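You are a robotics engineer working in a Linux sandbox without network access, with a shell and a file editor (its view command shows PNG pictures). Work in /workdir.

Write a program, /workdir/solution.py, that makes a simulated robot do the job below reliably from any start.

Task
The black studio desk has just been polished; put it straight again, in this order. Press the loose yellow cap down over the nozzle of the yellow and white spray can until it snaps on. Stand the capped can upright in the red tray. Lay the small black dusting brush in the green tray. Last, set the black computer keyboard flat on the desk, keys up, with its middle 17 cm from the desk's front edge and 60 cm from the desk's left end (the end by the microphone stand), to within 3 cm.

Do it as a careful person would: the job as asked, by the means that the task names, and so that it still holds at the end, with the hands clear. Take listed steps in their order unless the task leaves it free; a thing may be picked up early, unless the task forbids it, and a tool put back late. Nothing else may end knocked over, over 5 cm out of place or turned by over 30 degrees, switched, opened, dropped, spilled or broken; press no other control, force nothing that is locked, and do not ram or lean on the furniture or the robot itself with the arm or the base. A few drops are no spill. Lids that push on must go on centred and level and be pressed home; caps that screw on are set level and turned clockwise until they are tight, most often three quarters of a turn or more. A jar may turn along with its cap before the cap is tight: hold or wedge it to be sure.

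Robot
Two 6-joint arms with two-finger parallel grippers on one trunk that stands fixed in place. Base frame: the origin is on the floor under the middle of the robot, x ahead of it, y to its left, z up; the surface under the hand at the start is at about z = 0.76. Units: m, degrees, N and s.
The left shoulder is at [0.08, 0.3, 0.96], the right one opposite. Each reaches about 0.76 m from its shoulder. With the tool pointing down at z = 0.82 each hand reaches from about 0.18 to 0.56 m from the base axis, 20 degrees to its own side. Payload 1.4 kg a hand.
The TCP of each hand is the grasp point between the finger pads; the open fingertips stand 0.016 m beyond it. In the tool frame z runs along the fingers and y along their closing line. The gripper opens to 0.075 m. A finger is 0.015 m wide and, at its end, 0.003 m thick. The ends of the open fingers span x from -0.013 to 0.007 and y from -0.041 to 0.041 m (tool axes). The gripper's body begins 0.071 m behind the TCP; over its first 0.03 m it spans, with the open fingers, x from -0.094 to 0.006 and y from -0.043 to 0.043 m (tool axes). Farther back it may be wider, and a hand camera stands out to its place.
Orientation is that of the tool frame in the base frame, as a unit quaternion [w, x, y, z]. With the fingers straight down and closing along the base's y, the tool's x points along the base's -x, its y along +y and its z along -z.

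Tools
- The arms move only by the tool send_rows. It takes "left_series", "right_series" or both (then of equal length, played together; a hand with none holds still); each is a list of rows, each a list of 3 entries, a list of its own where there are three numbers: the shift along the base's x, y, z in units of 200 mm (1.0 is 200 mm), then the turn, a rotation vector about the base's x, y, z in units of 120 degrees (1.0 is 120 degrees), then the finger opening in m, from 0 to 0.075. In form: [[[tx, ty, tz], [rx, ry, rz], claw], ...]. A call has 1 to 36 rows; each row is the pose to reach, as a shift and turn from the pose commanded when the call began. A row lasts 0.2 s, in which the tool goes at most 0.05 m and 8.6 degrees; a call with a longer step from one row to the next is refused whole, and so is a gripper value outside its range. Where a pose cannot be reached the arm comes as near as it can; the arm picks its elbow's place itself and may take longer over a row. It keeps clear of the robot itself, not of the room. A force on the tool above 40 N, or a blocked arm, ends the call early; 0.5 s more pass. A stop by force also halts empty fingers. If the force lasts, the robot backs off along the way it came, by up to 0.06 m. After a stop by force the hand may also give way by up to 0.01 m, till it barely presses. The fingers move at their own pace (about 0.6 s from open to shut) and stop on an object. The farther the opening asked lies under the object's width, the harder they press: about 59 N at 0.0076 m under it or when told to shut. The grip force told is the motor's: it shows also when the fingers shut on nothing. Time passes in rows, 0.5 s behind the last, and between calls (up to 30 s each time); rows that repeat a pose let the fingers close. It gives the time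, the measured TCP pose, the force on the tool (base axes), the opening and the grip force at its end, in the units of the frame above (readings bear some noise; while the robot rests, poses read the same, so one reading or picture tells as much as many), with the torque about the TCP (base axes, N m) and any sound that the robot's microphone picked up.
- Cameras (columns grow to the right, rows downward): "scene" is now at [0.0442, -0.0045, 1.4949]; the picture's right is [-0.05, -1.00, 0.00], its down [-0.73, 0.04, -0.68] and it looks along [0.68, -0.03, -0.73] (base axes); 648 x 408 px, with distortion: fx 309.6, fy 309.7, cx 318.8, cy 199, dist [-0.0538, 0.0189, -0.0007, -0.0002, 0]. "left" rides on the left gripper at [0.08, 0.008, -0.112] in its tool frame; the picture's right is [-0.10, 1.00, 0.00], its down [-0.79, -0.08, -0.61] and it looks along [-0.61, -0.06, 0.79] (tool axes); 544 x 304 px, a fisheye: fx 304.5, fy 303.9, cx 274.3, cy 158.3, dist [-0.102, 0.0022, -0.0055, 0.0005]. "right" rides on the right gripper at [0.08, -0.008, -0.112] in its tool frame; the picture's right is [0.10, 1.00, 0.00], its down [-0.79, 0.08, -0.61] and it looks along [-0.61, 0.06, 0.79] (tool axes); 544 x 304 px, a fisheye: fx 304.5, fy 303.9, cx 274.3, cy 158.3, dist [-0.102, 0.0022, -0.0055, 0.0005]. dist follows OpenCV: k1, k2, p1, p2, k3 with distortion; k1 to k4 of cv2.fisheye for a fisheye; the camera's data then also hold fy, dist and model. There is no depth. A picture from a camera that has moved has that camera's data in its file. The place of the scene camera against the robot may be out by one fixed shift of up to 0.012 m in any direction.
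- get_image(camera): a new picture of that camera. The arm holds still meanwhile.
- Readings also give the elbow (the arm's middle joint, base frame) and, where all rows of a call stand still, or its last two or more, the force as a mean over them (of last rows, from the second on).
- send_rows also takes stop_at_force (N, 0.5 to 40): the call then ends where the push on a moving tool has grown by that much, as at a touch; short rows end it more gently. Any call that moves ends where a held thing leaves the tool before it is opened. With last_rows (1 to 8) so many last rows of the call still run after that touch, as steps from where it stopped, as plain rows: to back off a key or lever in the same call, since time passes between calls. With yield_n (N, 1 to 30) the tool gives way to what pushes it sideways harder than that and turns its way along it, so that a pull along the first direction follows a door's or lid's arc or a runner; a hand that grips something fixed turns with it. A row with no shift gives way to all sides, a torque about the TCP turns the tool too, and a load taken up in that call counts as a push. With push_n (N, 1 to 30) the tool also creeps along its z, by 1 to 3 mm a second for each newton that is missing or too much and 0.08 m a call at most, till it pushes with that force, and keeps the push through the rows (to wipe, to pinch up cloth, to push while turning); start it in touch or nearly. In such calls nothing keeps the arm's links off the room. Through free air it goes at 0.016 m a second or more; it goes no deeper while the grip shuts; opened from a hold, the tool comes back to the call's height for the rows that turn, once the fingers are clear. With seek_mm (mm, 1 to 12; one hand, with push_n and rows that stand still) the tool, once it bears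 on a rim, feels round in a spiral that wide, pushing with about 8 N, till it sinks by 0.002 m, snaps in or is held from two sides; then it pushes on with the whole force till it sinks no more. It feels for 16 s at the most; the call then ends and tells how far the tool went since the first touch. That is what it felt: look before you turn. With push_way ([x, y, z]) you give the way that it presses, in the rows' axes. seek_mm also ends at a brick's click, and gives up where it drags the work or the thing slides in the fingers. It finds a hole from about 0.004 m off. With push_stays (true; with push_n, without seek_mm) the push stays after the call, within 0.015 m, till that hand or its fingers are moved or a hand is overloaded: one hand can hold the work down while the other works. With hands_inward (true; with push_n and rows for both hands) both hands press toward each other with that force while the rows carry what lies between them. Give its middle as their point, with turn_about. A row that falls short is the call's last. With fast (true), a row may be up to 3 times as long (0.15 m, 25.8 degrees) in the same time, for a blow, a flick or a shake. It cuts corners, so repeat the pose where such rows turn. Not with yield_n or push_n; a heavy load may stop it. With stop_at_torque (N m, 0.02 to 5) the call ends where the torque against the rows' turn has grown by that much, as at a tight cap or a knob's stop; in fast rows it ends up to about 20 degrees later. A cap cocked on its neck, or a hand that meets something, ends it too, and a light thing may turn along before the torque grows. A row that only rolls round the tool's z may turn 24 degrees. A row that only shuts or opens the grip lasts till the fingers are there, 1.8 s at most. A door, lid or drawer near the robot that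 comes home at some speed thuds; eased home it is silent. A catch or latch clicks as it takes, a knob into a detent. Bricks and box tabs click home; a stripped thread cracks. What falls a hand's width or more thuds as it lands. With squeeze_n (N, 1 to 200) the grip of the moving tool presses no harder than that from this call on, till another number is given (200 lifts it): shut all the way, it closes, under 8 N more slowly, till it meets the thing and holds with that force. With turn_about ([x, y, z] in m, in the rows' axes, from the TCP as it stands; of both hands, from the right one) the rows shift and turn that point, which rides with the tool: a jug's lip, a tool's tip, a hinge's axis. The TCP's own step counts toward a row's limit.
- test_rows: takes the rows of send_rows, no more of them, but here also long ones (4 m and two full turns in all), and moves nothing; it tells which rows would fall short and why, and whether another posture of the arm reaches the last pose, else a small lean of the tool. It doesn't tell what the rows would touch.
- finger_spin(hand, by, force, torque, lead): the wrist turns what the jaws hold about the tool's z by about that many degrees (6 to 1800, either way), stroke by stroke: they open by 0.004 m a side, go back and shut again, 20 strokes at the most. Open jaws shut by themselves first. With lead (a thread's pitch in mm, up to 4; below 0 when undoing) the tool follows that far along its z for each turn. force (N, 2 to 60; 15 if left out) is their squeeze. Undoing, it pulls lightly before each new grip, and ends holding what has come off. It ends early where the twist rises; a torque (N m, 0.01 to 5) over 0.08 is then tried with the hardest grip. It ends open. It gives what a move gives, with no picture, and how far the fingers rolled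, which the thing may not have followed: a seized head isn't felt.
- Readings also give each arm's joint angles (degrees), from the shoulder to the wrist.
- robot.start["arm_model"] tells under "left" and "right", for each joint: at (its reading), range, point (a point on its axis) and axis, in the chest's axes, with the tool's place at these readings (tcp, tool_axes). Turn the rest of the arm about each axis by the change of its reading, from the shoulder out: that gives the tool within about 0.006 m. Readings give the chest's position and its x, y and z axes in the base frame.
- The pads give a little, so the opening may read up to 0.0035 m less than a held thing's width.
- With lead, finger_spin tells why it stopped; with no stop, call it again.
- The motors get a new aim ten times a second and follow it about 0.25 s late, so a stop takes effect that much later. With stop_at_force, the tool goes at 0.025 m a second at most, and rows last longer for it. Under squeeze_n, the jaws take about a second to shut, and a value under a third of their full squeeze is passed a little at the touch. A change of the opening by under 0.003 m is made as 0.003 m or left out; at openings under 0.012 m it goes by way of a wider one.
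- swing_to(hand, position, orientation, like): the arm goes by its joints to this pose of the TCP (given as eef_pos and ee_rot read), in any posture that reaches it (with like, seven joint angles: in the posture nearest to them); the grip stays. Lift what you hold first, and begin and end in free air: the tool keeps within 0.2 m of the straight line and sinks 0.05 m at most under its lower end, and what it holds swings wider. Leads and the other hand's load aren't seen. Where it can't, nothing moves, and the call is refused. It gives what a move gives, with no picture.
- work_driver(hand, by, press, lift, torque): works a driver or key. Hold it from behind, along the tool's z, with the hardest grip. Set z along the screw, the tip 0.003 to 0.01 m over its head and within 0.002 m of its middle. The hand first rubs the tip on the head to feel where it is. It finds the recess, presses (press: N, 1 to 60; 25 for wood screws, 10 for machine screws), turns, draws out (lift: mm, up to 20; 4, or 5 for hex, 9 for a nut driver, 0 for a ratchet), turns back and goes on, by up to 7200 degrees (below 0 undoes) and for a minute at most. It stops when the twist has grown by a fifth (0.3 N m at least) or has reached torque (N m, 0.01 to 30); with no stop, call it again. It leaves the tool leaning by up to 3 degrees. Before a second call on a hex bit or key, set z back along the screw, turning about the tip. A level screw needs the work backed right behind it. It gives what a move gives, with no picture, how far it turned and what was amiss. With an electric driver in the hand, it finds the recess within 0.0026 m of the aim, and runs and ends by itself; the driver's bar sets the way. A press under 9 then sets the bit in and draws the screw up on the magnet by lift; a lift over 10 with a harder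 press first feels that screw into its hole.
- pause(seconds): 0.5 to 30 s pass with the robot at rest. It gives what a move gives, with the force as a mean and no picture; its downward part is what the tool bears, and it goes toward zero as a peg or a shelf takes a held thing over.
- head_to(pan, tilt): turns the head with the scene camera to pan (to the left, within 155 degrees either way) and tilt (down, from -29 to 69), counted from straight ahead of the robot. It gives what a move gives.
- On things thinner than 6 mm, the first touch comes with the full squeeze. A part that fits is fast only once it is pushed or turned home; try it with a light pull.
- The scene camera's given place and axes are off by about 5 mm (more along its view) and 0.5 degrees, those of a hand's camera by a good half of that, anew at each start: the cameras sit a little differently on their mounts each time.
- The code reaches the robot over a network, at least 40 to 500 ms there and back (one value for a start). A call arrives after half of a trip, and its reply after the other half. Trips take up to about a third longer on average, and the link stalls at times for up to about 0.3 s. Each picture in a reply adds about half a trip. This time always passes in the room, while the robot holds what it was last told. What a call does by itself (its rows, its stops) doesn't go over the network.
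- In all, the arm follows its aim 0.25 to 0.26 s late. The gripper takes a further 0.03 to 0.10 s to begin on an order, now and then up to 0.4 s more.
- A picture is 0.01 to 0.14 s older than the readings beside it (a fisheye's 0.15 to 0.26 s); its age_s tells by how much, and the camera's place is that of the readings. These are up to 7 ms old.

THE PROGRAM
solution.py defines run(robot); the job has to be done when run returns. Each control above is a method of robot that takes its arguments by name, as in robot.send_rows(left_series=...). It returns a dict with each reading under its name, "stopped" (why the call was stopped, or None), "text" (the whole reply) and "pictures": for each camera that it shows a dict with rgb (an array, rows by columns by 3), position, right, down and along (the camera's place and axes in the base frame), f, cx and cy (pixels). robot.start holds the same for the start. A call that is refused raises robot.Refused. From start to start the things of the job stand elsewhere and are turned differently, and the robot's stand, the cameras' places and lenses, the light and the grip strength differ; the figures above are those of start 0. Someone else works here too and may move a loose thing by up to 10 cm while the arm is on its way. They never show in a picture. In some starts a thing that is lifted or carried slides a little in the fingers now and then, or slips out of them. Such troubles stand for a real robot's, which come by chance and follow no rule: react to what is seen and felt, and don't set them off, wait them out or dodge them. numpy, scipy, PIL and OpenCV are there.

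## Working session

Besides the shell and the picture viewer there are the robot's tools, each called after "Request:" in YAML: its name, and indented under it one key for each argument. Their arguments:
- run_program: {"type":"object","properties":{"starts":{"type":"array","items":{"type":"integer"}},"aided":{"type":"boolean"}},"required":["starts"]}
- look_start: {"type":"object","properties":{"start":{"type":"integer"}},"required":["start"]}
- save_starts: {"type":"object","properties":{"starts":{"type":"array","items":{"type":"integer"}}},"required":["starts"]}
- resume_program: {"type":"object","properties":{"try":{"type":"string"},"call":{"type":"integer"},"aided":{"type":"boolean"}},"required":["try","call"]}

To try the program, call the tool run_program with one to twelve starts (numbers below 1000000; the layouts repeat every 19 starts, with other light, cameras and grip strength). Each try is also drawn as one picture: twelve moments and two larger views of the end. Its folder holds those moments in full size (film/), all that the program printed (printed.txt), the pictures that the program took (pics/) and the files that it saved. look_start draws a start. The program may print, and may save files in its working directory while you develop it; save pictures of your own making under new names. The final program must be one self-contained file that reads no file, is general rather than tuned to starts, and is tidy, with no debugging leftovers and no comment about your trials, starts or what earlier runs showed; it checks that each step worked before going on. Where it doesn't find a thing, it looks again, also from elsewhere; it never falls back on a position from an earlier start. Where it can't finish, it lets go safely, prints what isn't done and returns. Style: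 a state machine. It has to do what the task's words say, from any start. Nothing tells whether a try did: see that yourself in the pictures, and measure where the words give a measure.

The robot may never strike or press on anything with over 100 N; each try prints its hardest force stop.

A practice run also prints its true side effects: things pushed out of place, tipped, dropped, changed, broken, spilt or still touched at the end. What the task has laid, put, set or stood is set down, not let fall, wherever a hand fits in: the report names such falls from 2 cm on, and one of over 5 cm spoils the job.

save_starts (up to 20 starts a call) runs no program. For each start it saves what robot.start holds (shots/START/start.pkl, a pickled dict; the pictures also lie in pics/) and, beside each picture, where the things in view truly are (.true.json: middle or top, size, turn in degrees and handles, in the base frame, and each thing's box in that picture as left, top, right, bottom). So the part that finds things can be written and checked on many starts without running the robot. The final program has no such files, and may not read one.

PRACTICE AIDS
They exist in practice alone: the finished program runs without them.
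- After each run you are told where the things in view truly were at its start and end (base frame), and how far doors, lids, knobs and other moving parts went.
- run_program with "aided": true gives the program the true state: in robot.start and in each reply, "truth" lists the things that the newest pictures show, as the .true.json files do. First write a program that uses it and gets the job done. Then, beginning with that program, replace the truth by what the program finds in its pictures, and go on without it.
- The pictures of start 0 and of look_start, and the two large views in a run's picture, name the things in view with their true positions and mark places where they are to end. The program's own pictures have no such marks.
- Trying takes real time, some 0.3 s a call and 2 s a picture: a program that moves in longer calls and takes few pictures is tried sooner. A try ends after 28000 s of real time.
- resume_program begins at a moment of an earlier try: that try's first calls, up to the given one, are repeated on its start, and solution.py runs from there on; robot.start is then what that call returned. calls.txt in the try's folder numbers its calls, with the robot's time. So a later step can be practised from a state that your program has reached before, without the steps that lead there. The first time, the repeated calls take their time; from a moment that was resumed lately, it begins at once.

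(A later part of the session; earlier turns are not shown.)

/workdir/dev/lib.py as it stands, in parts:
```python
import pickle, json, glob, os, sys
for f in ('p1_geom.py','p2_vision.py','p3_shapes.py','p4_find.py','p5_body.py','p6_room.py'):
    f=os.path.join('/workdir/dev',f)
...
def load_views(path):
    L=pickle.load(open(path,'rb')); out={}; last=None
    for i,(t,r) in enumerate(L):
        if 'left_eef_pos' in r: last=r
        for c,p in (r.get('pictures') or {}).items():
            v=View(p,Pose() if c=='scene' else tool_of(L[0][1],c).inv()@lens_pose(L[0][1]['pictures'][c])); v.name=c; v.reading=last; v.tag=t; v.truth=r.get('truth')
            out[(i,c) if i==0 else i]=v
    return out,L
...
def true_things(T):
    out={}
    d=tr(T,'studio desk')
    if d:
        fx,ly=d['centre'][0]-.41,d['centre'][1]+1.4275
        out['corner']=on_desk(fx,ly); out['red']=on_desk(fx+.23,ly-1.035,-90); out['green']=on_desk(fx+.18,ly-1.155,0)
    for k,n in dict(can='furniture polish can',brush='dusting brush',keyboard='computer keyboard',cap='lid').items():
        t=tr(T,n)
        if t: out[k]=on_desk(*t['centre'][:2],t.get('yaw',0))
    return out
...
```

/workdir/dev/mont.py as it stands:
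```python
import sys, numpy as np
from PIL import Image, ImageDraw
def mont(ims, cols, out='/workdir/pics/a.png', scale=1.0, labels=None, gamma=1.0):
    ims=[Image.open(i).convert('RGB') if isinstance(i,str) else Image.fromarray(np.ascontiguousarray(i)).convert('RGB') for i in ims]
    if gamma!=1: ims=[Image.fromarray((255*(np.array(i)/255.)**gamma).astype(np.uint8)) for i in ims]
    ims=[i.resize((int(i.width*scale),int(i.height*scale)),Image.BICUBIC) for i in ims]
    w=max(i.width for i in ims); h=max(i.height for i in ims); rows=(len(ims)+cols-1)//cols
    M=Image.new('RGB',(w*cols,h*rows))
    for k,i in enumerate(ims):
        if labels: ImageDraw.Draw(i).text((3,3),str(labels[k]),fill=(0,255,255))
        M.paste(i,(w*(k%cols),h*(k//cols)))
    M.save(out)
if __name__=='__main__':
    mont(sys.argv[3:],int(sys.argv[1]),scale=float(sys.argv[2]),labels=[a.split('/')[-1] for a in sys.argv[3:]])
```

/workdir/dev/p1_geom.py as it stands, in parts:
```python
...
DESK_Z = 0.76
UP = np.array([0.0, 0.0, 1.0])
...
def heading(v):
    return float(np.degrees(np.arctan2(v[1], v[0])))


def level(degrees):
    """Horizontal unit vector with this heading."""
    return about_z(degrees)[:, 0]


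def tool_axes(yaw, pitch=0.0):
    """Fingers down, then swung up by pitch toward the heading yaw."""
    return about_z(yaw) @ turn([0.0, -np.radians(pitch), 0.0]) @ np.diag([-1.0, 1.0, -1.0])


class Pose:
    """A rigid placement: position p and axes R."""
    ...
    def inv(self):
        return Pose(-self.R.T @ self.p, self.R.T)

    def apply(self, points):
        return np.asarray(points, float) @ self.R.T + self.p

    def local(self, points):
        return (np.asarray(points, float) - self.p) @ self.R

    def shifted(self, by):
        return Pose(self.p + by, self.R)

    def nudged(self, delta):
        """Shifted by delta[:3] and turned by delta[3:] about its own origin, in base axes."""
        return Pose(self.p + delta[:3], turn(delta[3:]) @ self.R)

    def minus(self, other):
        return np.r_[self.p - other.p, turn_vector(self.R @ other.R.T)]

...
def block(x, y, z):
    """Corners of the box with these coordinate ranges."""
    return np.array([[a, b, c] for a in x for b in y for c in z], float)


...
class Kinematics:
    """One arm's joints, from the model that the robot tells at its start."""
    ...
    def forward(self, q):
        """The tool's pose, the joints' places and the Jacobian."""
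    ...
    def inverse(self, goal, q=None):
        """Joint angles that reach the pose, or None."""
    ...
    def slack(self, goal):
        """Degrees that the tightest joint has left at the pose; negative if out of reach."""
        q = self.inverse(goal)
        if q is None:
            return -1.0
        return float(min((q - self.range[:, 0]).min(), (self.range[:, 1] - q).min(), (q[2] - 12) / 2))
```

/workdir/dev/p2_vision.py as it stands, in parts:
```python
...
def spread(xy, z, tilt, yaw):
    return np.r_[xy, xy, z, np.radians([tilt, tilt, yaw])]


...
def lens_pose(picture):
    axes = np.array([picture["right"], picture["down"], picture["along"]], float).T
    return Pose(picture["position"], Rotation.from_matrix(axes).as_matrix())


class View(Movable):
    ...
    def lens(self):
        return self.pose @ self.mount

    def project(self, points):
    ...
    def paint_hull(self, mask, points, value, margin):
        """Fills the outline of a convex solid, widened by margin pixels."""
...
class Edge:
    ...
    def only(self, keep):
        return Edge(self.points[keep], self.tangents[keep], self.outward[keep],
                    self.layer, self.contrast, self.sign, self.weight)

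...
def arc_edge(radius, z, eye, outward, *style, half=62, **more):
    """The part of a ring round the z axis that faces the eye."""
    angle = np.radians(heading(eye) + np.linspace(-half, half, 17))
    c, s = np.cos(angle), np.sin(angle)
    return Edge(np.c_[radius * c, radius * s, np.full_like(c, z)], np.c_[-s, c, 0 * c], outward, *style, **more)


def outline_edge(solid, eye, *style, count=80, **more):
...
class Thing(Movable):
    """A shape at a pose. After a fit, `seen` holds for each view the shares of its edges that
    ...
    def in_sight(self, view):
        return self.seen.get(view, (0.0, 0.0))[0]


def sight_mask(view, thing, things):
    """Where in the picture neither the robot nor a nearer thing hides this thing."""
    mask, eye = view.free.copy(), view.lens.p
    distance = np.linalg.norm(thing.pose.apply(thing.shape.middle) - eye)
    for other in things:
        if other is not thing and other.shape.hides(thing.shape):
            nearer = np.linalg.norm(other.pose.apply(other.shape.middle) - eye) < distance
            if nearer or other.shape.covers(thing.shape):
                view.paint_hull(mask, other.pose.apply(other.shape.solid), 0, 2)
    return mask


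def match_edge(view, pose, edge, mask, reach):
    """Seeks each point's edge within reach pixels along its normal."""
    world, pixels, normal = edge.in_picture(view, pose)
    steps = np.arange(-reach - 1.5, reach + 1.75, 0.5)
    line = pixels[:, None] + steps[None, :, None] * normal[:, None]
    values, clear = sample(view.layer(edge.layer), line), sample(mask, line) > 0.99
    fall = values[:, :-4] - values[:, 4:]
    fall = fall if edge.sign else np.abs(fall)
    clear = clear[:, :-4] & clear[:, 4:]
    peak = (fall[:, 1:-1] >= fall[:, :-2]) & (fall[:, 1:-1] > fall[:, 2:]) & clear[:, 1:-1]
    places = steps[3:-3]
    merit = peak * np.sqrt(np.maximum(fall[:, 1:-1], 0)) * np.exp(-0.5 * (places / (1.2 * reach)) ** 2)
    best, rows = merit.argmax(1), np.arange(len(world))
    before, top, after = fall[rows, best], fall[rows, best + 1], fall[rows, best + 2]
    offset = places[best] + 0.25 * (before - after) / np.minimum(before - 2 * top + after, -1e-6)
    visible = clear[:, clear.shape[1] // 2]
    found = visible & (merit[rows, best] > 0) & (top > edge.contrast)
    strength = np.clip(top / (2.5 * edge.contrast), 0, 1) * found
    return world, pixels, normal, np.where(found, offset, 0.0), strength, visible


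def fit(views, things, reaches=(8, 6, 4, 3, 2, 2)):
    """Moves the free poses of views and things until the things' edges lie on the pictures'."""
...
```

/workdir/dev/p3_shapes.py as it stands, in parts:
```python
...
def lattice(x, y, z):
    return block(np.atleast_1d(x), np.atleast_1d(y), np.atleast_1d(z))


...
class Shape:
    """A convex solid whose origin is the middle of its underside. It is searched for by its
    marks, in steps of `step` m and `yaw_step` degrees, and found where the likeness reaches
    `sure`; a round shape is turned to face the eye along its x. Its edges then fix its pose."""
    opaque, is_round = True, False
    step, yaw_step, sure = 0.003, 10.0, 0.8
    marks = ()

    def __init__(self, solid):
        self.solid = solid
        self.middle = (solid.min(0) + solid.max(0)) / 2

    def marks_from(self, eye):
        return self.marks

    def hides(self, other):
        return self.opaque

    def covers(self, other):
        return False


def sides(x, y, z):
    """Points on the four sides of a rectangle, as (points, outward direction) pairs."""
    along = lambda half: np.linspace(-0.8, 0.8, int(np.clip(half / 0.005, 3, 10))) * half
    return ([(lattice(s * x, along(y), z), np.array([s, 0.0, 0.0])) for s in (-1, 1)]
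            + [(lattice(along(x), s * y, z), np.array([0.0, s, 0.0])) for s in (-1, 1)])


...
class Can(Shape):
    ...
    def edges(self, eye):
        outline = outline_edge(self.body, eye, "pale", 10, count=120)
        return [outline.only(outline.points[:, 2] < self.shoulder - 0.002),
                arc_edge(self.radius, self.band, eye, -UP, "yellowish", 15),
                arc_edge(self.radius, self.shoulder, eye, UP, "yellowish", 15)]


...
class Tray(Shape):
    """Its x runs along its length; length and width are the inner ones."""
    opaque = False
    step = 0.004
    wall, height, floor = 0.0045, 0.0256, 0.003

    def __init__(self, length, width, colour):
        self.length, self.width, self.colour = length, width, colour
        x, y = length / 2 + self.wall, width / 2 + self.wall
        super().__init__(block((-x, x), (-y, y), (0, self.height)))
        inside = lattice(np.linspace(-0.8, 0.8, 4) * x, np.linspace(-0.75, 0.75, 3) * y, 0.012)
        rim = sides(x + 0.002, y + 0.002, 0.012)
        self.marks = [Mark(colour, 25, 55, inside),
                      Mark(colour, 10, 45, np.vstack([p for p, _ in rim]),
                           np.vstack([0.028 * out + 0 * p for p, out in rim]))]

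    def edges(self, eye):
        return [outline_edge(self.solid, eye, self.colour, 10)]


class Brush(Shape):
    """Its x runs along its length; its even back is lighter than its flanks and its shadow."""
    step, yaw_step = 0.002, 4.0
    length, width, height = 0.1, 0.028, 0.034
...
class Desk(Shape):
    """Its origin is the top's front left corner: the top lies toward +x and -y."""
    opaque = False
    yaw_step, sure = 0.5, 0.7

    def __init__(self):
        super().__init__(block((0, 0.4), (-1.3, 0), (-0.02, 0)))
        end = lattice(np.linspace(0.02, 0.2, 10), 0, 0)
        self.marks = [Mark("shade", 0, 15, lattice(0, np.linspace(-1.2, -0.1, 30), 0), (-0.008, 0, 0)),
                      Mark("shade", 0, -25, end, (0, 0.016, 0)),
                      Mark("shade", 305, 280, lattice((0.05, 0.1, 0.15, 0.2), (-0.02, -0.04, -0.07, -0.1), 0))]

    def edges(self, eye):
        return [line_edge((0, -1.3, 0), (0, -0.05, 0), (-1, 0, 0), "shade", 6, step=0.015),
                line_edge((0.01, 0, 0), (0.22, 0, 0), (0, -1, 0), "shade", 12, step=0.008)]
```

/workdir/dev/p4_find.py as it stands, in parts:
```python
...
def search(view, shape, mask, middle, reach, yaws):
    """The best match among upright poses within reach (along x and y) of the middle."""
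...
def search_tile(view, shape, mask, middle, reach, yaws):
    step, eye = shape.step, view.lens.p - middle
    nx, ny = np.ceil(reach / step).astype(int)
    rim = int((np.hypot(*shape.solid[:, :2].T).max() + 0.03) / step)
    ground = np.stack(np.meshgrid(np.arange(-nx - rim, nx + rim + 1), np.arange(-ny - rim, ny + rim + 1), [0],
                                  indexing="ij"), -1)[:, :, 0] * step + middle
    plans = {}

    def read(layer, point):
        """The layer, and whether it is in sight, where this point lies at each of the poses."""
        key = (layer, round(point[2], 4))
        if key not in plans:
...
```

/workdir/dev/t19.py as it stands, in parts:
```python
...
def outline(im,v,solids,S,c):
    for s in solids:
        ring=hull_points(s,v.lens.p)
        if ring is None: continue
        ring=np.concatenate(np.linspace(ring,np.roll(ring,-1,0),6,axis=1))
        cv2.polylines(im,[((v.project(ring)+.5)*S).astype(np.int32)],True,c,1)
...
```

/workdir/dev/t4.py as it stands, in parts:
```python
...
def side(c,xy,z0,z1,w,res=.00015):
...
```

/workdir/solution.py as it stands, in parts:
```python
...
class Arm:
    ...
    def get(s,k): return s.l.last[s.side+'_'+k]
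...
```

```bash
cd /workdir/dev; python - <<'E'
s=open('p2_vision.py').read()
a=s.index('def sight_mask'); b=s.index('def match_edge')
s=s[:a]+'''def sight_mask(view, thing, things):
    """Where in the picture neither the robot nor a nearer thing hides this thing."""
    mask, eye = view.free.copy(), view.lens.p
    for other in things:
        if other is not thing:
            above = other.pose.p[2] > thing.pose.p[2] + 0.01 or other.shape.height > 3 * thing.shape.height
            margin = other.shape.reach + thing.shape.reach if above else 0.0
            for part in other.shape.parts:
                part = other.pose.apply(part)
                if np.hypot(*(part.mean(0) - eye)[:2]) < np.hypot(*(thing.pose.p - eye)[:2]) + min(margin, 0.1):
                    view.paint_hull(mask, part, 0, 2)
    return mask


'''+s[b:]
open('p2_vision.py','w').write(s)

s=open('p3_shapes.py').read()
a=s.index('    opaque, is_round = True, False'); b=s.index('def sides(')
s=s[:a]+'''    is_round = False
    step, yaw_step, sure = 0.003, 10.0, 0.8
    marks = ()

    def __init__(self, solid):
        self.solid = solid
        self.parts = [solid]
        self.low, self.high = solid.min(0), solid.max(0)
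        self.reach = np.hypot(*solid[:, :2].T).max()

    def marks_from(self, eye):
        return self.marks

    def distance(self, points):
        """How far points, in the shape's own frame, lie outside it."""
        beyond = np.maximum(self.low - points, points - self.high)
        if self.is_round:
            beyond = np.c_[np.hypot(*points[:, :2].T) - self.reach, beyond[:, 2]]
        return np.linalg.norm(np.maximum(beyond, 0), axis=1) + np.minimum(beyond.max(1), 0)


'''+s[b:]
s=s.replace('''
    def covers(self, other):
        return isinstance(other, Can)
''','')
s=s.replace('''        return [outline.only(outline.points[:, 2] < self.shoulder - 0.002),
                arc_edge(self.radius, self.band, eye, -UP, "yellowish", 15),
                arc_edge(self.radius, self.shoulder, eye, UP, "yellowish", 15)]''','''        return [outline.only(outline.points[:, 2] < self.shoulder - 0.002),
                arc_edge(self.radius, self.band, eye, -UP, "yellowish", 15, weight=2.0)]''')
s=s.replace('''    opaque = False
    step = 0.004
    wall, height, floor = 0.0045, 0.0256, 0.003
''','''    step = 0.004
    wall, height, floor = 0.0045, 0.0256, 0.003
''')
s=s.replace('''        inside = lattice(np.linspace(-0.8''','''        self.parts = ([block((s * x, s * length / 2), (-y, y), (0, self.height)) for s in (-1, 1)]
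                      + [block((-x, x), (s * y, s * width / 2), (0, self.height)) for s in (-1, 1)])
        inside = lattice(np.linspace(-0.8''')
s=s.replace('''        return [outline_edge(self.solid, eye, self.colour, 10)]
''','''        return [outline_edge(self.solid, eye, self.colour, 10)]

    def spare(self, points):
        """How far points, in the tray's own frame, keep inside its walls."""
        return float((np.array([self.length, self.width]) / 2 - np.abs(points[:, :2])).min())
''')
s=s.replace('''    opaque = False
    yaw_step, sure = 0.5, 0.7
''','''    yaw_step, sure = 0.5, 0.7
    height = 0.0
''').replace('''        super().__init__(block((0, 0.4), (-1.3, 0), (-0.02, 0)))
''','''        super().__init__(block((0, 0.4), (-1.3, 0), (-0.02, 0)))
        self.parts = []
''')
open('p3_shapes.py','w').write(s)
s=open('p4_find.py').read()
s=s.replace("rim = int((np.hypot(*shape.solid[:, :2].T).max() + 0.03) / step)","rim = int((shape.reach + 0.03) / step)")
open('p4_find.py','w').write(s)
E
cat > p6_room.py <<'E'


# ---------------------------------------------------------------- what is known of the room

class Trouble(Exception):
    """A step did not go as it should."""


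class Room:
    """The desk and the job's things, by name, where the pictures last showed them."""

    def __init__(self):
        self.things = {}
        self.shown = set()  # the things that the newest pictures showed

    def __getitem__(self, name):
        if name not in self.things:
            raise Trouble(f"the {name} is not to be seen")
        return self.things[name]

    def __contains__(self, name):
        return name in self.things

    def others(self, name):
        return [thing for key, thing in self.things.items() if key != name]

    def best_match(self, name, shape, views, middle, reach, yaws):
        """Searches the pictures, less the other things, for a shape that stands on the desk."""
        matches = []
        for view in views:
            mask = view.free.copy()
            for other in self.others(name):
                if not isinstance(other.shape, Tray):
                    for part in other.shape.parts:
                        view.paint_hull(mask, other.pose.apply(part), 0, 1)
            matches.append(search(view, shape, mask, np.r_[middle[:2], DESK_Z], reach, yaws))
        return max(matches, key=lambda match: match.merit)

    def find(self, name, shape, views, middle, reach, turn_range=90.0):
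        """Looks for a thing afresh; what is not found is forgotten."""
        self.things.pop(name, None)
        yaws = np.arange(-turn_range, turn_range, shape.yaw_step)
        match = self.best_match(name, shape, views, middle, reach, yaws)
        if match.merit >= shape.sure:
            self.things[name] = Thing(shape, match.pose)
        return name in self

    def match_in_place(self, name, view):
        thing = self[name]
        mask = sight_mask(view, thing, self.things.values())
        return search(view, thing.shape, mask, thing.pose.p, thing.shape.step, [thing.pose.yaw])

    def refine(self, views, loose=0.005, held=None, reaches=(12, 8, 6, 4, 3, 2, 2)):
        """Fits the cameras and the things to the pictures."""
        for name, thing in self.things.items():
            yaw = 0.0 if thing.shape.is_round else min(4.0, 0.3 / thing.shape.reach)
            thing.prior, thing.seen = thing.pose, {}
            thing.spread = spread(0.005, 0.005, 4.0, yaw) if name == held else spread(loose, 0.0, 0.0, yaw)
        fit(views, list(self.things.values()), reaches)

    def update(self, views, held=None, **how):
        """Refines what is known, and follows things that are no longer where they were."""
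        before = {name: thing.pose for name, thing in self.things.items()}
        starts = [view.pose for view in views]
        self.refine(views, held=held, **how)
        gone = [name for name in self.check(views) if name not in (held, "desk")]
        if not gone:
            return
        for name, pose in before.items():
            self[name].pose = pose
        for view, pose in zip(views, starts):
            view.pose = pose
        for name in gone:
            shape = self[name].shape
            match = self.best_match(name, shape, views, before[name].p, 0.125, np.arange(-90, 90, shape.yaw_step))
            if match.merit >= shape.sure:
                self[name].pose = match.pose
        self.refine(views, held=held, **how)
        self.check(views)

    def check(self, views):
        """Notes which things the pictures show, and returns those whose places they show empty."""
        self.shown, gone = set(), []
        for name, thing in self.things.items():
            matches = [self.match_in_place(name, view) for view in views if thing.in_sight(view) > 0.25]
            if any(m.in_sight > 0.45 and m.likeness >= thing.shape.sure - 0.05 for m in matches):
                self.shown.add(name)
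            elif any(m.in_sight > 0.6 for m in matches):
                gone.append(name)
        return gone

    def clearance(self, points, ignore=()):
        """How far the points keep from the job's things and from the equipment on the desk."""
        nearest = min(zone.distance(self["desk"].pose.local(points)).min() for zone in EQUIPMENT)
        for name, thing in self.things.items():
            if name != "desk" and name not in ignore:
                nearest = min(nearest, thing.shape.distance(thing.pose.local(points)).min())
        return float(nearest)


EQUIPMENT = [Shape(block((0.39, 0.9), (-2.0, 0.3), (0, 0.8))),  # in the desk's frame: the shelf,
             Shape(block((0.22, 0.9), (-2.0, -1.35), (0, 0.21))),  # the instruments on the right,
             Shape(block((-0.1, 0.9), (0.03, 0.5), (-0.7, 0.8)))]  # the microphone stand
E
cat > p7_arm.py <<'E'


# ---------------------------------------------------------------- the robot

STIFFNESS = np.array([80.0, 80.0, 80.0, 10.0, 10.0, 10.0])  # of the joints, N m per radian
FRICTION = np.array([0.2, 0.5, 0.35, 0.2, 0.15, 0.12])  # degrees by which the joints trail
MOST_DRIFT = np.array([1.5, 3.0, 3.0, 3.0, 2.0, 2.0])  # degrees that may be made up for in free air
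OPEN = 0.075


class Link:
    """The robot's controls and its newest readings."""

    def __init__(self, robot):
        self.robot = robot
        self.readings = robot.start

    def call(self, control, **arguments):
        try:
            reply = getattr(self.robot, control)(**arguments)
        except self.robot.Refused as refusal:
            raise Trouble(f"{control} was refused: {refusal}") from refusal
        if "left_eef_pos" in reply:
            self.readings = reply
        return reply

    def picture(self, camera):
        return self.call("get_image", camera=camera)["pictures"][camera]


class Arm:
    """One arm. Poses are true ones: `error` leads from the tool as read to the tool as seen.
    The joints are soft, so commands lead the wanted angles by `drift`, by the friction in each
    joint's `way`, and by what it takes to exert `force`."""

    def __init__(self, link, side):
        start = link.readings
        self.link, self.side = link, side
        self.kinematics = Kinematics(start["arm_model"][side], np.array(start["chest position"]))
        self.base = self.kinematics.points[0] * [1, 1, 0]
        self.mount = self.reading.inv() @ lens_pose(start["pictures"][side])
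        self.error = Pose()
        self.command = self.aim = self.reading
        self.claw = OPEN
        self.drift, self.way, self.force = np.zeros(6), np.zeros(6), np.zeros(3)

    def read(self, name):
        return self.link.readings[f"{self.side}_{name}"]

    @property
    def reading(self):
        w, x, y, z = self.read("ee_rot")
        return Pose(self.read("eef_pos"), Rotation.from_quat([x, y, z, w]).as_matrix())

    @property
    def pose(self):
        return self.reading @ self.error

    @property
    def joints(self):
        return np.array(self.read("joint angles"))[self.kinematics.keep]

    @property
    def width(self):
        return self.read("grip_width")

    def solve(self, pose, near=None):
        return self.kinematics.inverse(pose @ self.error.inv(), near)

    def polar(self, bearing, radius, z, pitch=0.0):
        return Pose(self.base + radius * level(bearing) + z * UP, tool_axes(bearing, pitch))

    def bearing(self, point):
        return heading(point - self.base)

    def sweep(self, start, goal, step=7.0):
        """Poses on the way between two poses that is straight in the joints; None if there is none."""
        a, b = self.solve(start), self.solve(goal)
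        if a is None or b is None:
            return None
        count = int(np.abs(b - a).max() / step) + 1
        return [self.kinematics.forward(q)[0] @ self.error for q in np.linspace(a, b, count + 1)[1:-1]] + [goal]

    def give(self, jacobian, force):
        """The angles by which the joints give while the tool exerts this force."""
        return np.degrees(jacobian[:3].T @ force / STIFFNESS)

    def commands(self, poses, force):
        """What to command so that the tool passes the poses while its force changes to `force`."""
        q, commands = self.joints, []
        for pose, exerted in zip(poses, np.linspace(self.force, force, len(poses) + 1)[1:]):
            wanted = self.solve(pose, q)
            if wanted is None:
                raise Trouble(f"the {self.side} arm cannot reach")
            self.way = np.where(np.abs(wanted - q) > 0.04, np.sign(wanted - q), self.way)
            q = wanted
            tool, _, jacobian = self.kinematics.forward(q)
            lead = self.drift + self.way * FRICTION + self.give(jacobian, exerted)
            commands.append((pose @ self.error.inv()).nudged(self.kinematics.forward(q + lead)[0].minus(tool)))
        return commands

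    def send(self, commands, **options):
        """Plays commands, in steps that a row can take, and returns the replies' text."""
        steps, text = [], ""
        for command in commands:
            steps += line(steps[-1] if steps else self.command, command, 0.048, 8.3)
        for first in range(0, len(steps), 36):
            batch = steps[first:first + 36]
            rows = [[(d[:3] / 0.2).tolist(), (np.degrees(d[3:]) / 120).tolist(), self.claw]
                    for d in (step.minus(self.command) for step in batch)]
            reply = self.link.call("send_rows", **{self.side + "_series": rows}, **options)
            self.command, text = batch[-1], text + reply["text"]
            if reply["stopped"] or "out of reach" in reply["text"]:
                self.command, self.aim, self.drift, self.force = self.reading, self.pose, np.zeros(6), np.zeros(3)
                raise Trouble(f"the {self.side} arm stopped: {reply['stopped'] or 'out of reach'}")
        return text

    def follow(self, poses, force=None, free=True):
        """Moves through the poses. In free air, what is missed at the end is made up for from then on."""
        force = self.force if force is None else np.array(force, float)
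        commands = self.commands(poses, force)
        self.aim, self.force = poses[-1], force
        text = self.send(commands + commands[-1:])
        if free:
            self.drift = np.clip(self.drift + self.in_joints(self.missed), -MOST_DRIFT, MOST_DRIFT)
        return text

    @property
    def missed(self):
        return self.aim.minus(self.pose)

    def in_joints(self, delta):
        jacobian = self.kinematics.forward(self.joints)[2]
        return np.degrees(np.linalg.solve(jacobian.T @ jacobian + 1e-5 * np.eye(6), jacobian.T @ delta))

    def move(self, goal, step=0.025, **how):
        return self.follow(line(self.aim, goal, step), **how)

    def settle(self, goal, within=0.0015, step=0.02):
        """Moves to the goal in free air, and on until the readings show it there."""
        for _ in range(5):
            self.move(goal, step)
            if np.linalg.norm(self.missed * [1, 1, 1, 0.1, 0.1, 0.1]) < within:
                return
        if np.linalg.norm(self.missed[:3]) > 0.006:
            raise Trouble(f"the {self.side} hand is held up")

    def grip(self, opening, rows=5, **options):
        self.claw = opening
        self.send([self.command] * rows, **options)


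def line(start, goal, step=0.025, turn_step=6.0):
    """Poses on the straight way from the start, which is left out, to the goal."""
    delta = goal.minus(start)
    count = int(max(np.linalg.norm(delta[:3]) / step, np.degrees(np.linalg.norm(delta[3:])) / turn_step)) + 1
    return [start.nudged(delta * k / count) for k in range(1, count + 1)]
E
cat > x_log.py <<'E'


import pickle as _pk
np.set_printoptions(precision=4, suppress=True, linewidth=200)
def pr(d): return np.r_[d[:3]*1000,np.degrees(d[3:])].round(1)
LOG=[]
_call=Link.call
def _logged(self,control,**kw):
    if not LOG: LOG.append(('start',self.robot.start))
    r=_call(self,control,**kw); LOG.append((control,r)); return r
Link.call=_logged
_follow=Arm.follow
def _f(self,poses,force=None,free=True):
    try: return _follow(self,poses,force,free)
    finally:
        r=LOG[-1][1]
        extra=[l for l in r['text'].split('\n') if not l.startswith(('left_','right_','chest','head','time_s')) and 'joints allow' not in l]
        print(' ',len(LOG)-1,self.side[0],'t',r.get('time_s'),self.pose.p,'miss',pr(self.missed),'F',self.force.round(1),'w',self.width,*extra)
Arm.follow=_f
def truth(name):
    for _,r in reversed(LOG):
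        for th in r.get('truth') or []:
            if th['name']==name and 'centre' in th: return th
def save(): _pk.dump(LOG,open('log.pkl','wb'))
E
cat > e4.py <<'E'
def run(robot):
    try: body(robot)
    finally: save()
def body(robot):
    l=Link(robot); L=Arm(l,'left'); l.picture('scene')
    kb=truth('computer keyboard'); c=np.array(kb['centre']); print(kb)
    L.claw=0
    L.move(Pose([.3,.3,.9],tool_axes(0,0)))
    for yaw in (0,45,90,-90):
        for pitch in (-15,0,15,30):
            out=''
            for x in (.24,.22,.2,.18,.16):
                g=Pose([x,.3,.784],tool_axes(yaw,pitch)); d=g.minus(L.command)
                r=l.call('test_rows',left_series=[[list(d[:3]/.2),list(np.degrees(d[3:])/120),0.]])
                t=r['text'].replace('\n',' ')
                out+=f" | {x} {L.kinematics.slack(g):.0f} "+(t[:130] if x==.18 and pitch==0 else t[:28])
            print(yaw,pitch,out)
    # push on the left end
    R=tool_axes(0,15); p=np.array([c[0],c[1]+.221+.03,.79])
    L.follow(L.sweep(L.aim,Pose(p+[0,0,.08],R)))
    L.settle(Pose(p,R)); 
    for z in (.783,.778,.773,.768,.763):
        L.move(Pose(np.r_[p[:2],z],R),free=False)
    p[2]=.784; L.settle(Pose(p,R))
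    for d,n in ((np.array([0,-1.,0]),9),):
        f=0
        for i in range(n):
            p=p+.018*d
            L.move(Pose(p,R),.01,force=f*d,free=False)
            J=L.kinematics.forward(L.joints)[2]; soft=J@np.radians(L.give(J,d)); m=L.missed
            df=(m[:3]@d)/(soft[:3]@d); f=max(0,f+.7*df)
            L.drift+=.6*L.in_joints(m-df*soft)
            l.picture('scene'); print('     ',soft[:3]@d,f,L.drift.round(1),truth('computer keyboard')['centre'],truth('computer keyboard')['yaw'])
    L.move(Pose(p-.025*d,R),force=[0,0,0],free=False); L.move(L.aim.shifted([0,0,.08]))
    l.picture('scene'); print(truth('computer keyboard'))
E
cat > build.sh <<'E'
#!/bin/bash
cd /workdir/dev; cat p1_geom.py p2_vision.py p3_shapes.py p4_find.py p5_body.py p6_room.py p7_arm.py "$@" > ../solution.py; python -m py_compile ../solution.py
E
chmod +x build.sh; ./build.sh x_log.py e4.py
```

```text
(no output)
```

Request:
run_program:
  starts: [6]
  aided: true

```text
start 6: the program ran to its end; ended at 38 s after 115 calls; force stops 0; side effects: none; picture: runs/008_start6/film.png
truly, at the start (base frame, m): furniture polish can middle [0.503, -0.048, 0.857], turned -139.0 degrees; reject tray top [0.48, -0.18, 0.763], turned -90.0 degrees; dusting brush middle [0.316, -0.153, 0.777], turned 160.0 degrees; tested tray top [0.43, -0.3, 0.763], turned 0.0 degrees; computer keyboard middle [0.319, 0.378, 0.768], turned -91.0 degrees; studio desk middle [0.66, -0.572, 0.384], turned -90.0 degrees; print key middle [0.37, 0.293, 0.784], slid to -0.0 (shut 0.0, open 0.004); f twelve key middle [0.37, 0.317, 0.784], slid to -0.0 (shut 0.0, open 0.004); scroll key middle [0.37, 0.274, 0.784], slid to -0.0 (shut 0.0, open 0.004); f eleven key middle [0.37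, 0.335, 0.784], slid to -0.0 (shut 0.0, open 0.004); pause key middle [0.369, 0.256, 0.784], slid to -0.0 (shut 0.0, open 0.004); insert key middle [0.345, 0.293, 0.784], slid to -0.0 (shut 0.0, open 0.004); home key middle [0.345, 0.275, 0.784], slid to -0.0 (shut 0.0, open 0.004); backspace key middle [0.346, 0.326, 0.784], slid to -0.0 (shut 0.0, open 0.004); f ten key middle [0.371, 0.354, 0.784], slid to -0.0 (shut 0.0, open 0.004); page up key middle [0.345, 0.256, 0.784], slid to -0.0 (shut 0.0, open 0.004)
truly, at the end (base frame, m): furniture polish can middle [0.503, -0.048, 0.857], turned -139.0 degrees; reject tray top [0.48, -0.18, 0.763], turned -90.0 degrees; dusting brush middle [0.316, -0.153, 0.777], turned 160.0 degrees; tested tray top [0.43, -0.3, 0.763], turned 0.0 degrees; computer keyboard middle [0.32, 0.27, 0.768], turned -91.0 degrees; studio desk middle [0.66, -0.572, 0.384], turned -90.0 degrees; caps key middle [0.314, 0.464, 0.784], slid to -0.0 (shut 0.0, open 0.004); tab key middle [0.333, 0.466, 0.784], slid to -0.0 (shut 0.0, open 0.004); shift key middle [0.295, 0.46, 0.784], slid to -0.0 (shut 0.0, open 0.004); control key middle [0.277, 0.47, 0.784], slid to -0.0 (shut 0.0, open 0.004); tilde key middle [0.352, 0.47, 0.784], slid to -0.0 (shut 0.0, open 0.004); q key middle [0.332, 0.443, 0.784], slid to -0.0 (shut 0.0, open 0.004); a key middle [0.313, 0.439, 0.784], slid to -0.0 (shut 0.0, open 0.004); one key middle [0.351, 0.452, 0.784], slid to -0.0 (shut 0.0, open 0.004); system key middle [0.276, 0.446, 0.784], slid to -0.0 (shut 0.0, open 0.004); z key middle [0.295, 0.43, 0.784], slid to -0.0 (shut 0.0, open 0.004)
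truly, parts that move: print key slides from 0 (shut) to 4 (open) mm: -0 at the start, -0 to -0 on the way, -0 at the end; f twelve key slides from 0 (shut) to 4 (open) mm: -0 at the start, -0 to -0 on the way, -0 at the end; scroll key slides from 0 (shut) to 4 (open) mm: -0 at the start, -0 to -0 on the way, -0 at the end; f eleven key slides from 0 (shut) to 4 (open) mm: -0 at the start, -0 to -0 on the way, -0 at the end; pause key slides from 0 (shut) to 4 (open) mm: -0 at the start, -0 to -0 on the way, -0 at the end; insert key slides from 0 (shut) to 4 (open) mm: -0 at the start, -0 to -0 on the way, -0 at the end; home key slides from 0 (shut) to 4 (open) mm: -0 at the start, -0 to -0 on the way, -0 at the end; backspace key slides from 0 (shut) to 4 (open) mm: -0 at the start, -0 to -0 on the way, -0 at the end
 0.6311 0.778 ] miss [ -1.9  -2.1 -10.   -0.3   0.3  -0. ] F [0. 0. 0.] w 0.0
  93 l t 21.2 [0.3212 0.6308 0.7778] miss [ -2.2  -1.8 -14.8  -0.3   0.3  -0. ] F [0. 0. 0.] w 0.0
  94 l t 22.4 [0.3199 0.6292 0.7834] miss [-0.9 -0.2  0.6  0.1 -0.1 -0.1] F [0. 0. 0.] w 0.0
  95 l t 23.5 [0.3201 0.6103 0.7852] miss [-1.1  0.7 -1.2 -0.2  0.4  0.1] F [ 0. -0.  0.] w 0.0
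      0.007076103481449506 0 [ 0.1 -0.3 -0.1 -0.   0.1  0. ] [0.319, 0.378, 0.768] -91.0
  97 l t 24.9 [0.3197 0.5966 0.785 ] miss [-0.7 -3.6 -1.  -0.6  0.2  0. ] F [ 0. -0.  0.] w 0.0
      0.006970471423646247 0.36152504570226374 [ 0.1 -0.4  0.  -0.2  0.2  0.1] [0.319, 0.378, 0.768] -91.0
  99 l t 26.2 [0.3205 0.5941 0.7858] miss [ -1.5 -19.1  -1.8  -4.    0.6  -0.4] F [ 0.  -0.4  0. ] w 0.0
      0.006817612054195073 2.3226222588786953 [ 0.3 -0.6 -0.2 -0.1 -0.   0.2] [0.319, 0.378, 0.768] -91.0
  101 l t 27.5 [0.3272 0.5752 0.7921] miss [ -8.2 -18.2  -8.1  -4.4   1.7  -0.1] F [ 0.  -2.3  0. ] w 0.0
      0.006604334208621101 4.251658494411666 [ 0.1 -0.4 -0.2  0.1  0.   0.1] [0.32, 0.372, 0.768] -91.0
  103 l t 28.8 [0.3278 0.5621 0.7914] miss [ -8.8 -23.1  -7.4  -5.2   1.6  -0.2] F [ 0.  -4.3  0. ] w 0.0
      0.006436797590595273 6.763777257261359 [-0.1 -0.5 -0.   0.1  0.   0.1] [0.321, 0.36, 0.768] -91.0
  105 l t 30.1 [0.3278 0.5425 0.7921] miss [ -8.8 -21.5  -8.1  -5.3   1.8  -0.2] F [ 0.  -6.8  0. ] w 0.0
      0.006226959323408907 9.180687215773988 [-0.3 -0.3 -0.1  0.4 -0.1  0.1] [0.321, 0.34, 0.768] -91.0
  107 l t 31.4 [0.3267 0.5198 0.7905] miss [ -7.7 -16.8  -6.5  -3.8   1.7  -0.3] F [ 0.  -9.2  0. ] w 0.0 heard: click, click
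      0.006059265165436452 11.121516619821538 [-0.3 -0.1 -0.1  0.5  0.1  0.1] [0.32, 0.318, 0.768] -91.0
  109 l t 32.8 [0.3267 0.4983 0.7904] miss [ -7.7 -13.3  -6.4  -2.8   1.8  -0.4] F [  0.  -11.1   0. ] w 0.0
      0.005828669340994318 12.718793709211532 [-0.4  0.2 -0.   0.5  0.4  0. ] [0.321, 0.297, 0.768] -91.0
  111 l t 34.1 [0.3262 0.4761 0.7902] miss [-7.2 -9.1 -6.2 -2.   1.6 -0. ] F [  0.  -12.7   0. ] w 0.0 heard: click
      0.005585694958278733 13.859206862378613 [-0.4  0.5  0.2  0.4  0.8  0. ] [0.32, 0.274, 0.768] -91.0
  113 l t 35.8 [0.3254 0.4809 0.7919] miss [-6.4 11.1 -7.9  2.9  1.1 -0.4] F [0. 0. 0.] w 0.0
  114 l t 37.4 [0.3139 0.4928 0.8591] miss [ 5.1 -0.8  4.9  0.5 -1.3 -0.9] F [0. 0. 0.] w 0.0
{'name': 'computer keyboard', 'centre': [0.32, 0.27, 0.768], 'size': [0.442, 0.142, 0.016], 'yaw': -91.0, 'tilt': 0, 'foot_top_z': [0.76, 0.776]}
```

```bash
cd /workdir/dev; head -26 ../runs/008_start6/printed.txt | cut -c1-330; cat > t24.py <<'E'
from lib import *
V,L=load_views('../runs/008_start6/log.pkl')
ims=[];lab=[]
for k in (98,100,102,104,108,112):
    v=V[k]; u=v.project(np.array([v.reading['left_eef_pos']]))[0].round().astype(int); u[0]=max(u[0],45)
    ims.append(v.rgb[u[1]-45:u[1]+30,u[0]-45:u[0]+55].astype(np.uint8)); lab.append(k)
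    print(k,v.reading['left_ft_force'],v.reading['left_ft_torque'],v.reading['left_joint angles'],[(t['name'],t['now']) for t in v.truth if 'key' in t['name'] and abs(t.get('now',0))>1e-4])
mont(ims,3,labels=lab,scale=5,gamma=.6)
E
python t24.py
```

```text
{'name': 'computer keyboard', 'centre': [0.319, 0.378, 0.768], 'size': [0.442, 0.142, 0.016], 'yaw': -91.0, 'tilt': 0, 'foot_top_z': [0.76, 0.776]}
  2 l t 1.7 [0.3014 0.3012 0.8998] miss [-1.4 -1.2  0.2  0.3  0.2 -0.1] F [0. 0. 0.] w 0.0
0 -15  | 0.24 44 every row is in reach | 0.22 39 every row is in reach | 0.2 34 every row is in reach | 0.18 29 left hand would fall short:  | 0.16 24 left hand would fall short: 
0 0  | 0.24 30 every row is in reach | 0.22 26 every row is in reach | 0.2 21 left hand would fall short:  | 0.18 17 left hand would fall short: row 1 (row 1: the arm would meet the robot's body; short by 0.069 m and 0.0 degrees; no clear posture  | 0.16 13 left hand would fall short: 
0 15  | 0.24 16 every row is in reach | 0.22 12 left hand would fall short:  | 0.2 8 left hand would fall short:  | 0.18 5 left hand would fall short:  | 0.16 1 left hand would fall short: 
0 30  | 0.24 2 left hand would fall short:  | 0.22 -1 left hand would fall short:  | 0.2 -1 left hand would fall short:  | 0.18 -1 left hand would fall short:  | 0.16 -1 left hand would fall short: 
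45 -15  | 0.24 39 every row is in reach | 0.22 34 every row is in reach | 0.2 29 every row is in reach | 0.18 25 every row is in reach | 0.16 21 left hand would fall short: 
45 0  | 0.24 28 every row is in reach | 0.22 23 every row is in reach | 0.2 19 every row is in reach | 0.18 15 left hand would fall short: row 1 (row 1: the arm would meet the robot's body; short by 0.009 m and 2.0 degrees; no clear posture  | 0.16 11 left hand would fall short: 
45 15  | 0.24 18 every row is in reach | 0.22 13 every row is in reach | 0.2 9 left hand would fall short:  | 0.18 6 left hand would fall short:  | 0.16 2 left hand would fall short: 
45 30  | 0.24 9 left hand would fall short:  | 0.22 6 left hand would fall short:  | 0.2 2 left hand would fall short:  | 0.18 -1 left hand would fall short:  | 0.16 -1 left hand would fall short: 
90 -15  | 0.24 25 every row is in reach | 0.22 21 every row is in reach | 0.2 18 left hand would fall short:  | 0.18 14 left hand would fall short:  | 0.16 11 left hand would fall short: 
90 0  | 0.24 21 every row is in reach | 0.22 17 every row is in reach | 0.2 13 left hand would fall short:  | 0.18 9 left hand would fall short: row 1 (row 1: the arm would meet the robot's body; short by 0.016 m and 9.0 degrees; no clear posture  | 0.16 6 left hand would fall short: 
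90 15  | 0.24 21 every row is in reach | 0.22 16 every row is in reach | 0.2 12 left hand would fall short:  | 0.18 8 left hand would fall short:  | 0.16 5 left hand would fall short: 
90 30  | 0.24 12 every row is in reach | 0.22 10 every row is in reach | 0.2 8 left hand would fall short:  | 0.18 5 left hand would fall short:  | 0.16 1 left hand would fall short: 
-90 -15  | 0.24 25 every row is in reach | 0.22 21 every row is in reach | 0.2 18 left hand would fall short:  | 0.18 14 left hand would fall short:  | 0.16 11 left hand would fall short: 
-90 0  | 0.24 21 every row is in reach | 0.22 17 every row is in reach | 0.2 13 left hand would fall short:  | 0.18 9 left hand would fall short: row 1 (row 1: the arm would meet the robot's body; short by 0.018 m and 10.0 degrees; no clear posture | 0.16 6 left hand would fall short: 
-90 15  | 0.24 21 every row is in reach | 0.22 16 every row is in reach | 0.2 12 every row is in reach | 0.18 8 left hand would fall short:  | 0.16 5 left hand would fall short: 
-90 30  | 0.24 12 every row is in reach | 0.22 10 every row is in reach | 0.2 8 left hand would fall short:  | 0.18 5 left hand would fall short:  | 0.16 0 left hand would fall short: 
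  83 l t 10.7 [0.3176 0.6259 0.8717] miss [ 1.4  3.1 -1.7  0.  -0.7 -0.2] F [0. 0. 0.] w 0.0
  84 l t 12.3 [0.3205 0.6304 0.7892] miss [-1.5 -1.4  0.8  0.1  0.1  0.2] F [0. 0. 0.] w 0.0
  85 l t 13.3 [0.3193 0.626  0.7859] miss [-0.3  3.   4.1  0.1  0.1  0.4] F [0. 0. 0.] w 0.0
  86 l t 14.3 [0.3187 0.6308 0.7928] miss [ 0.3 -1.8 -2.8  0.   0.1 -0.3] F [0. 0. 0.] w 0.0
  87 l t 15.2 [0.318  0.6272 0.7882] miss [ 1.   1.8  1.8  0.2 -0.1  0. ] F [0. 0. 0.] w 0.0
  88 l t 16.2 [0.3175 0.6291 0.7896] miss [ 1.5 -0.1  0.4  0.1 -0.2  0. ] F [0. 0. 0.] w 0.0
  89 l t 17.2 [0.3215 0.6303 0.7861] miss [-2.5 -1.3 -3.1 -0.3  0.4 -0. ] F [0. 0. 0.] w 0.0
  90 l t 18.2 [0.3196 0.631  0.7817] miss [-0.6 -2.  -3.7 -0.2  0.2 -0.1] F [0. 0. 0.] w 0.0
98 [2.8, 5.2, -0.5] [-0.09, 0.0, -0.06] [-48.8, 35.4, 0.0, 103.6, 30.4, 79.0, -47.9] []
100 [1.2, 7.4, -3.2] [0.02, -0.06, -0.04] [-47.5, 33.0, 0.0, 107.8, 25.6, 81.3, -46.6] []
102 [-1.6, 3.6, -1.4] [-0.05, -0.06, -0.01] [-45.0, 29.9, 0.0, 111.5, 23.7, 81.4, -44.4] []
104 [1.5, 9.0, -0.7] [0.15, -0.03, -0.1] [-43.2, 28.1, 0.0, 114.7, 21.5, 82.4, -42.7] [('caps key', 0.0011)]
108 [2.0, 12.2, -0.5] [0.37, -0.09, -0.03] [-38.7, 23.7, 0.0, 121.8, 18.9, 82.5, -37.9] [('tab key', 0.0017), ('caps key', 0.0026)]
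112 [0.0, 13.2, 6.4] [0.55, -0.05, -0.02] [-33.2, 20.0, 0.0, 127.6, 17.5, 82.5, -32.4] [('tab key', 0.0027), ('caps key', 0.0028)]
```

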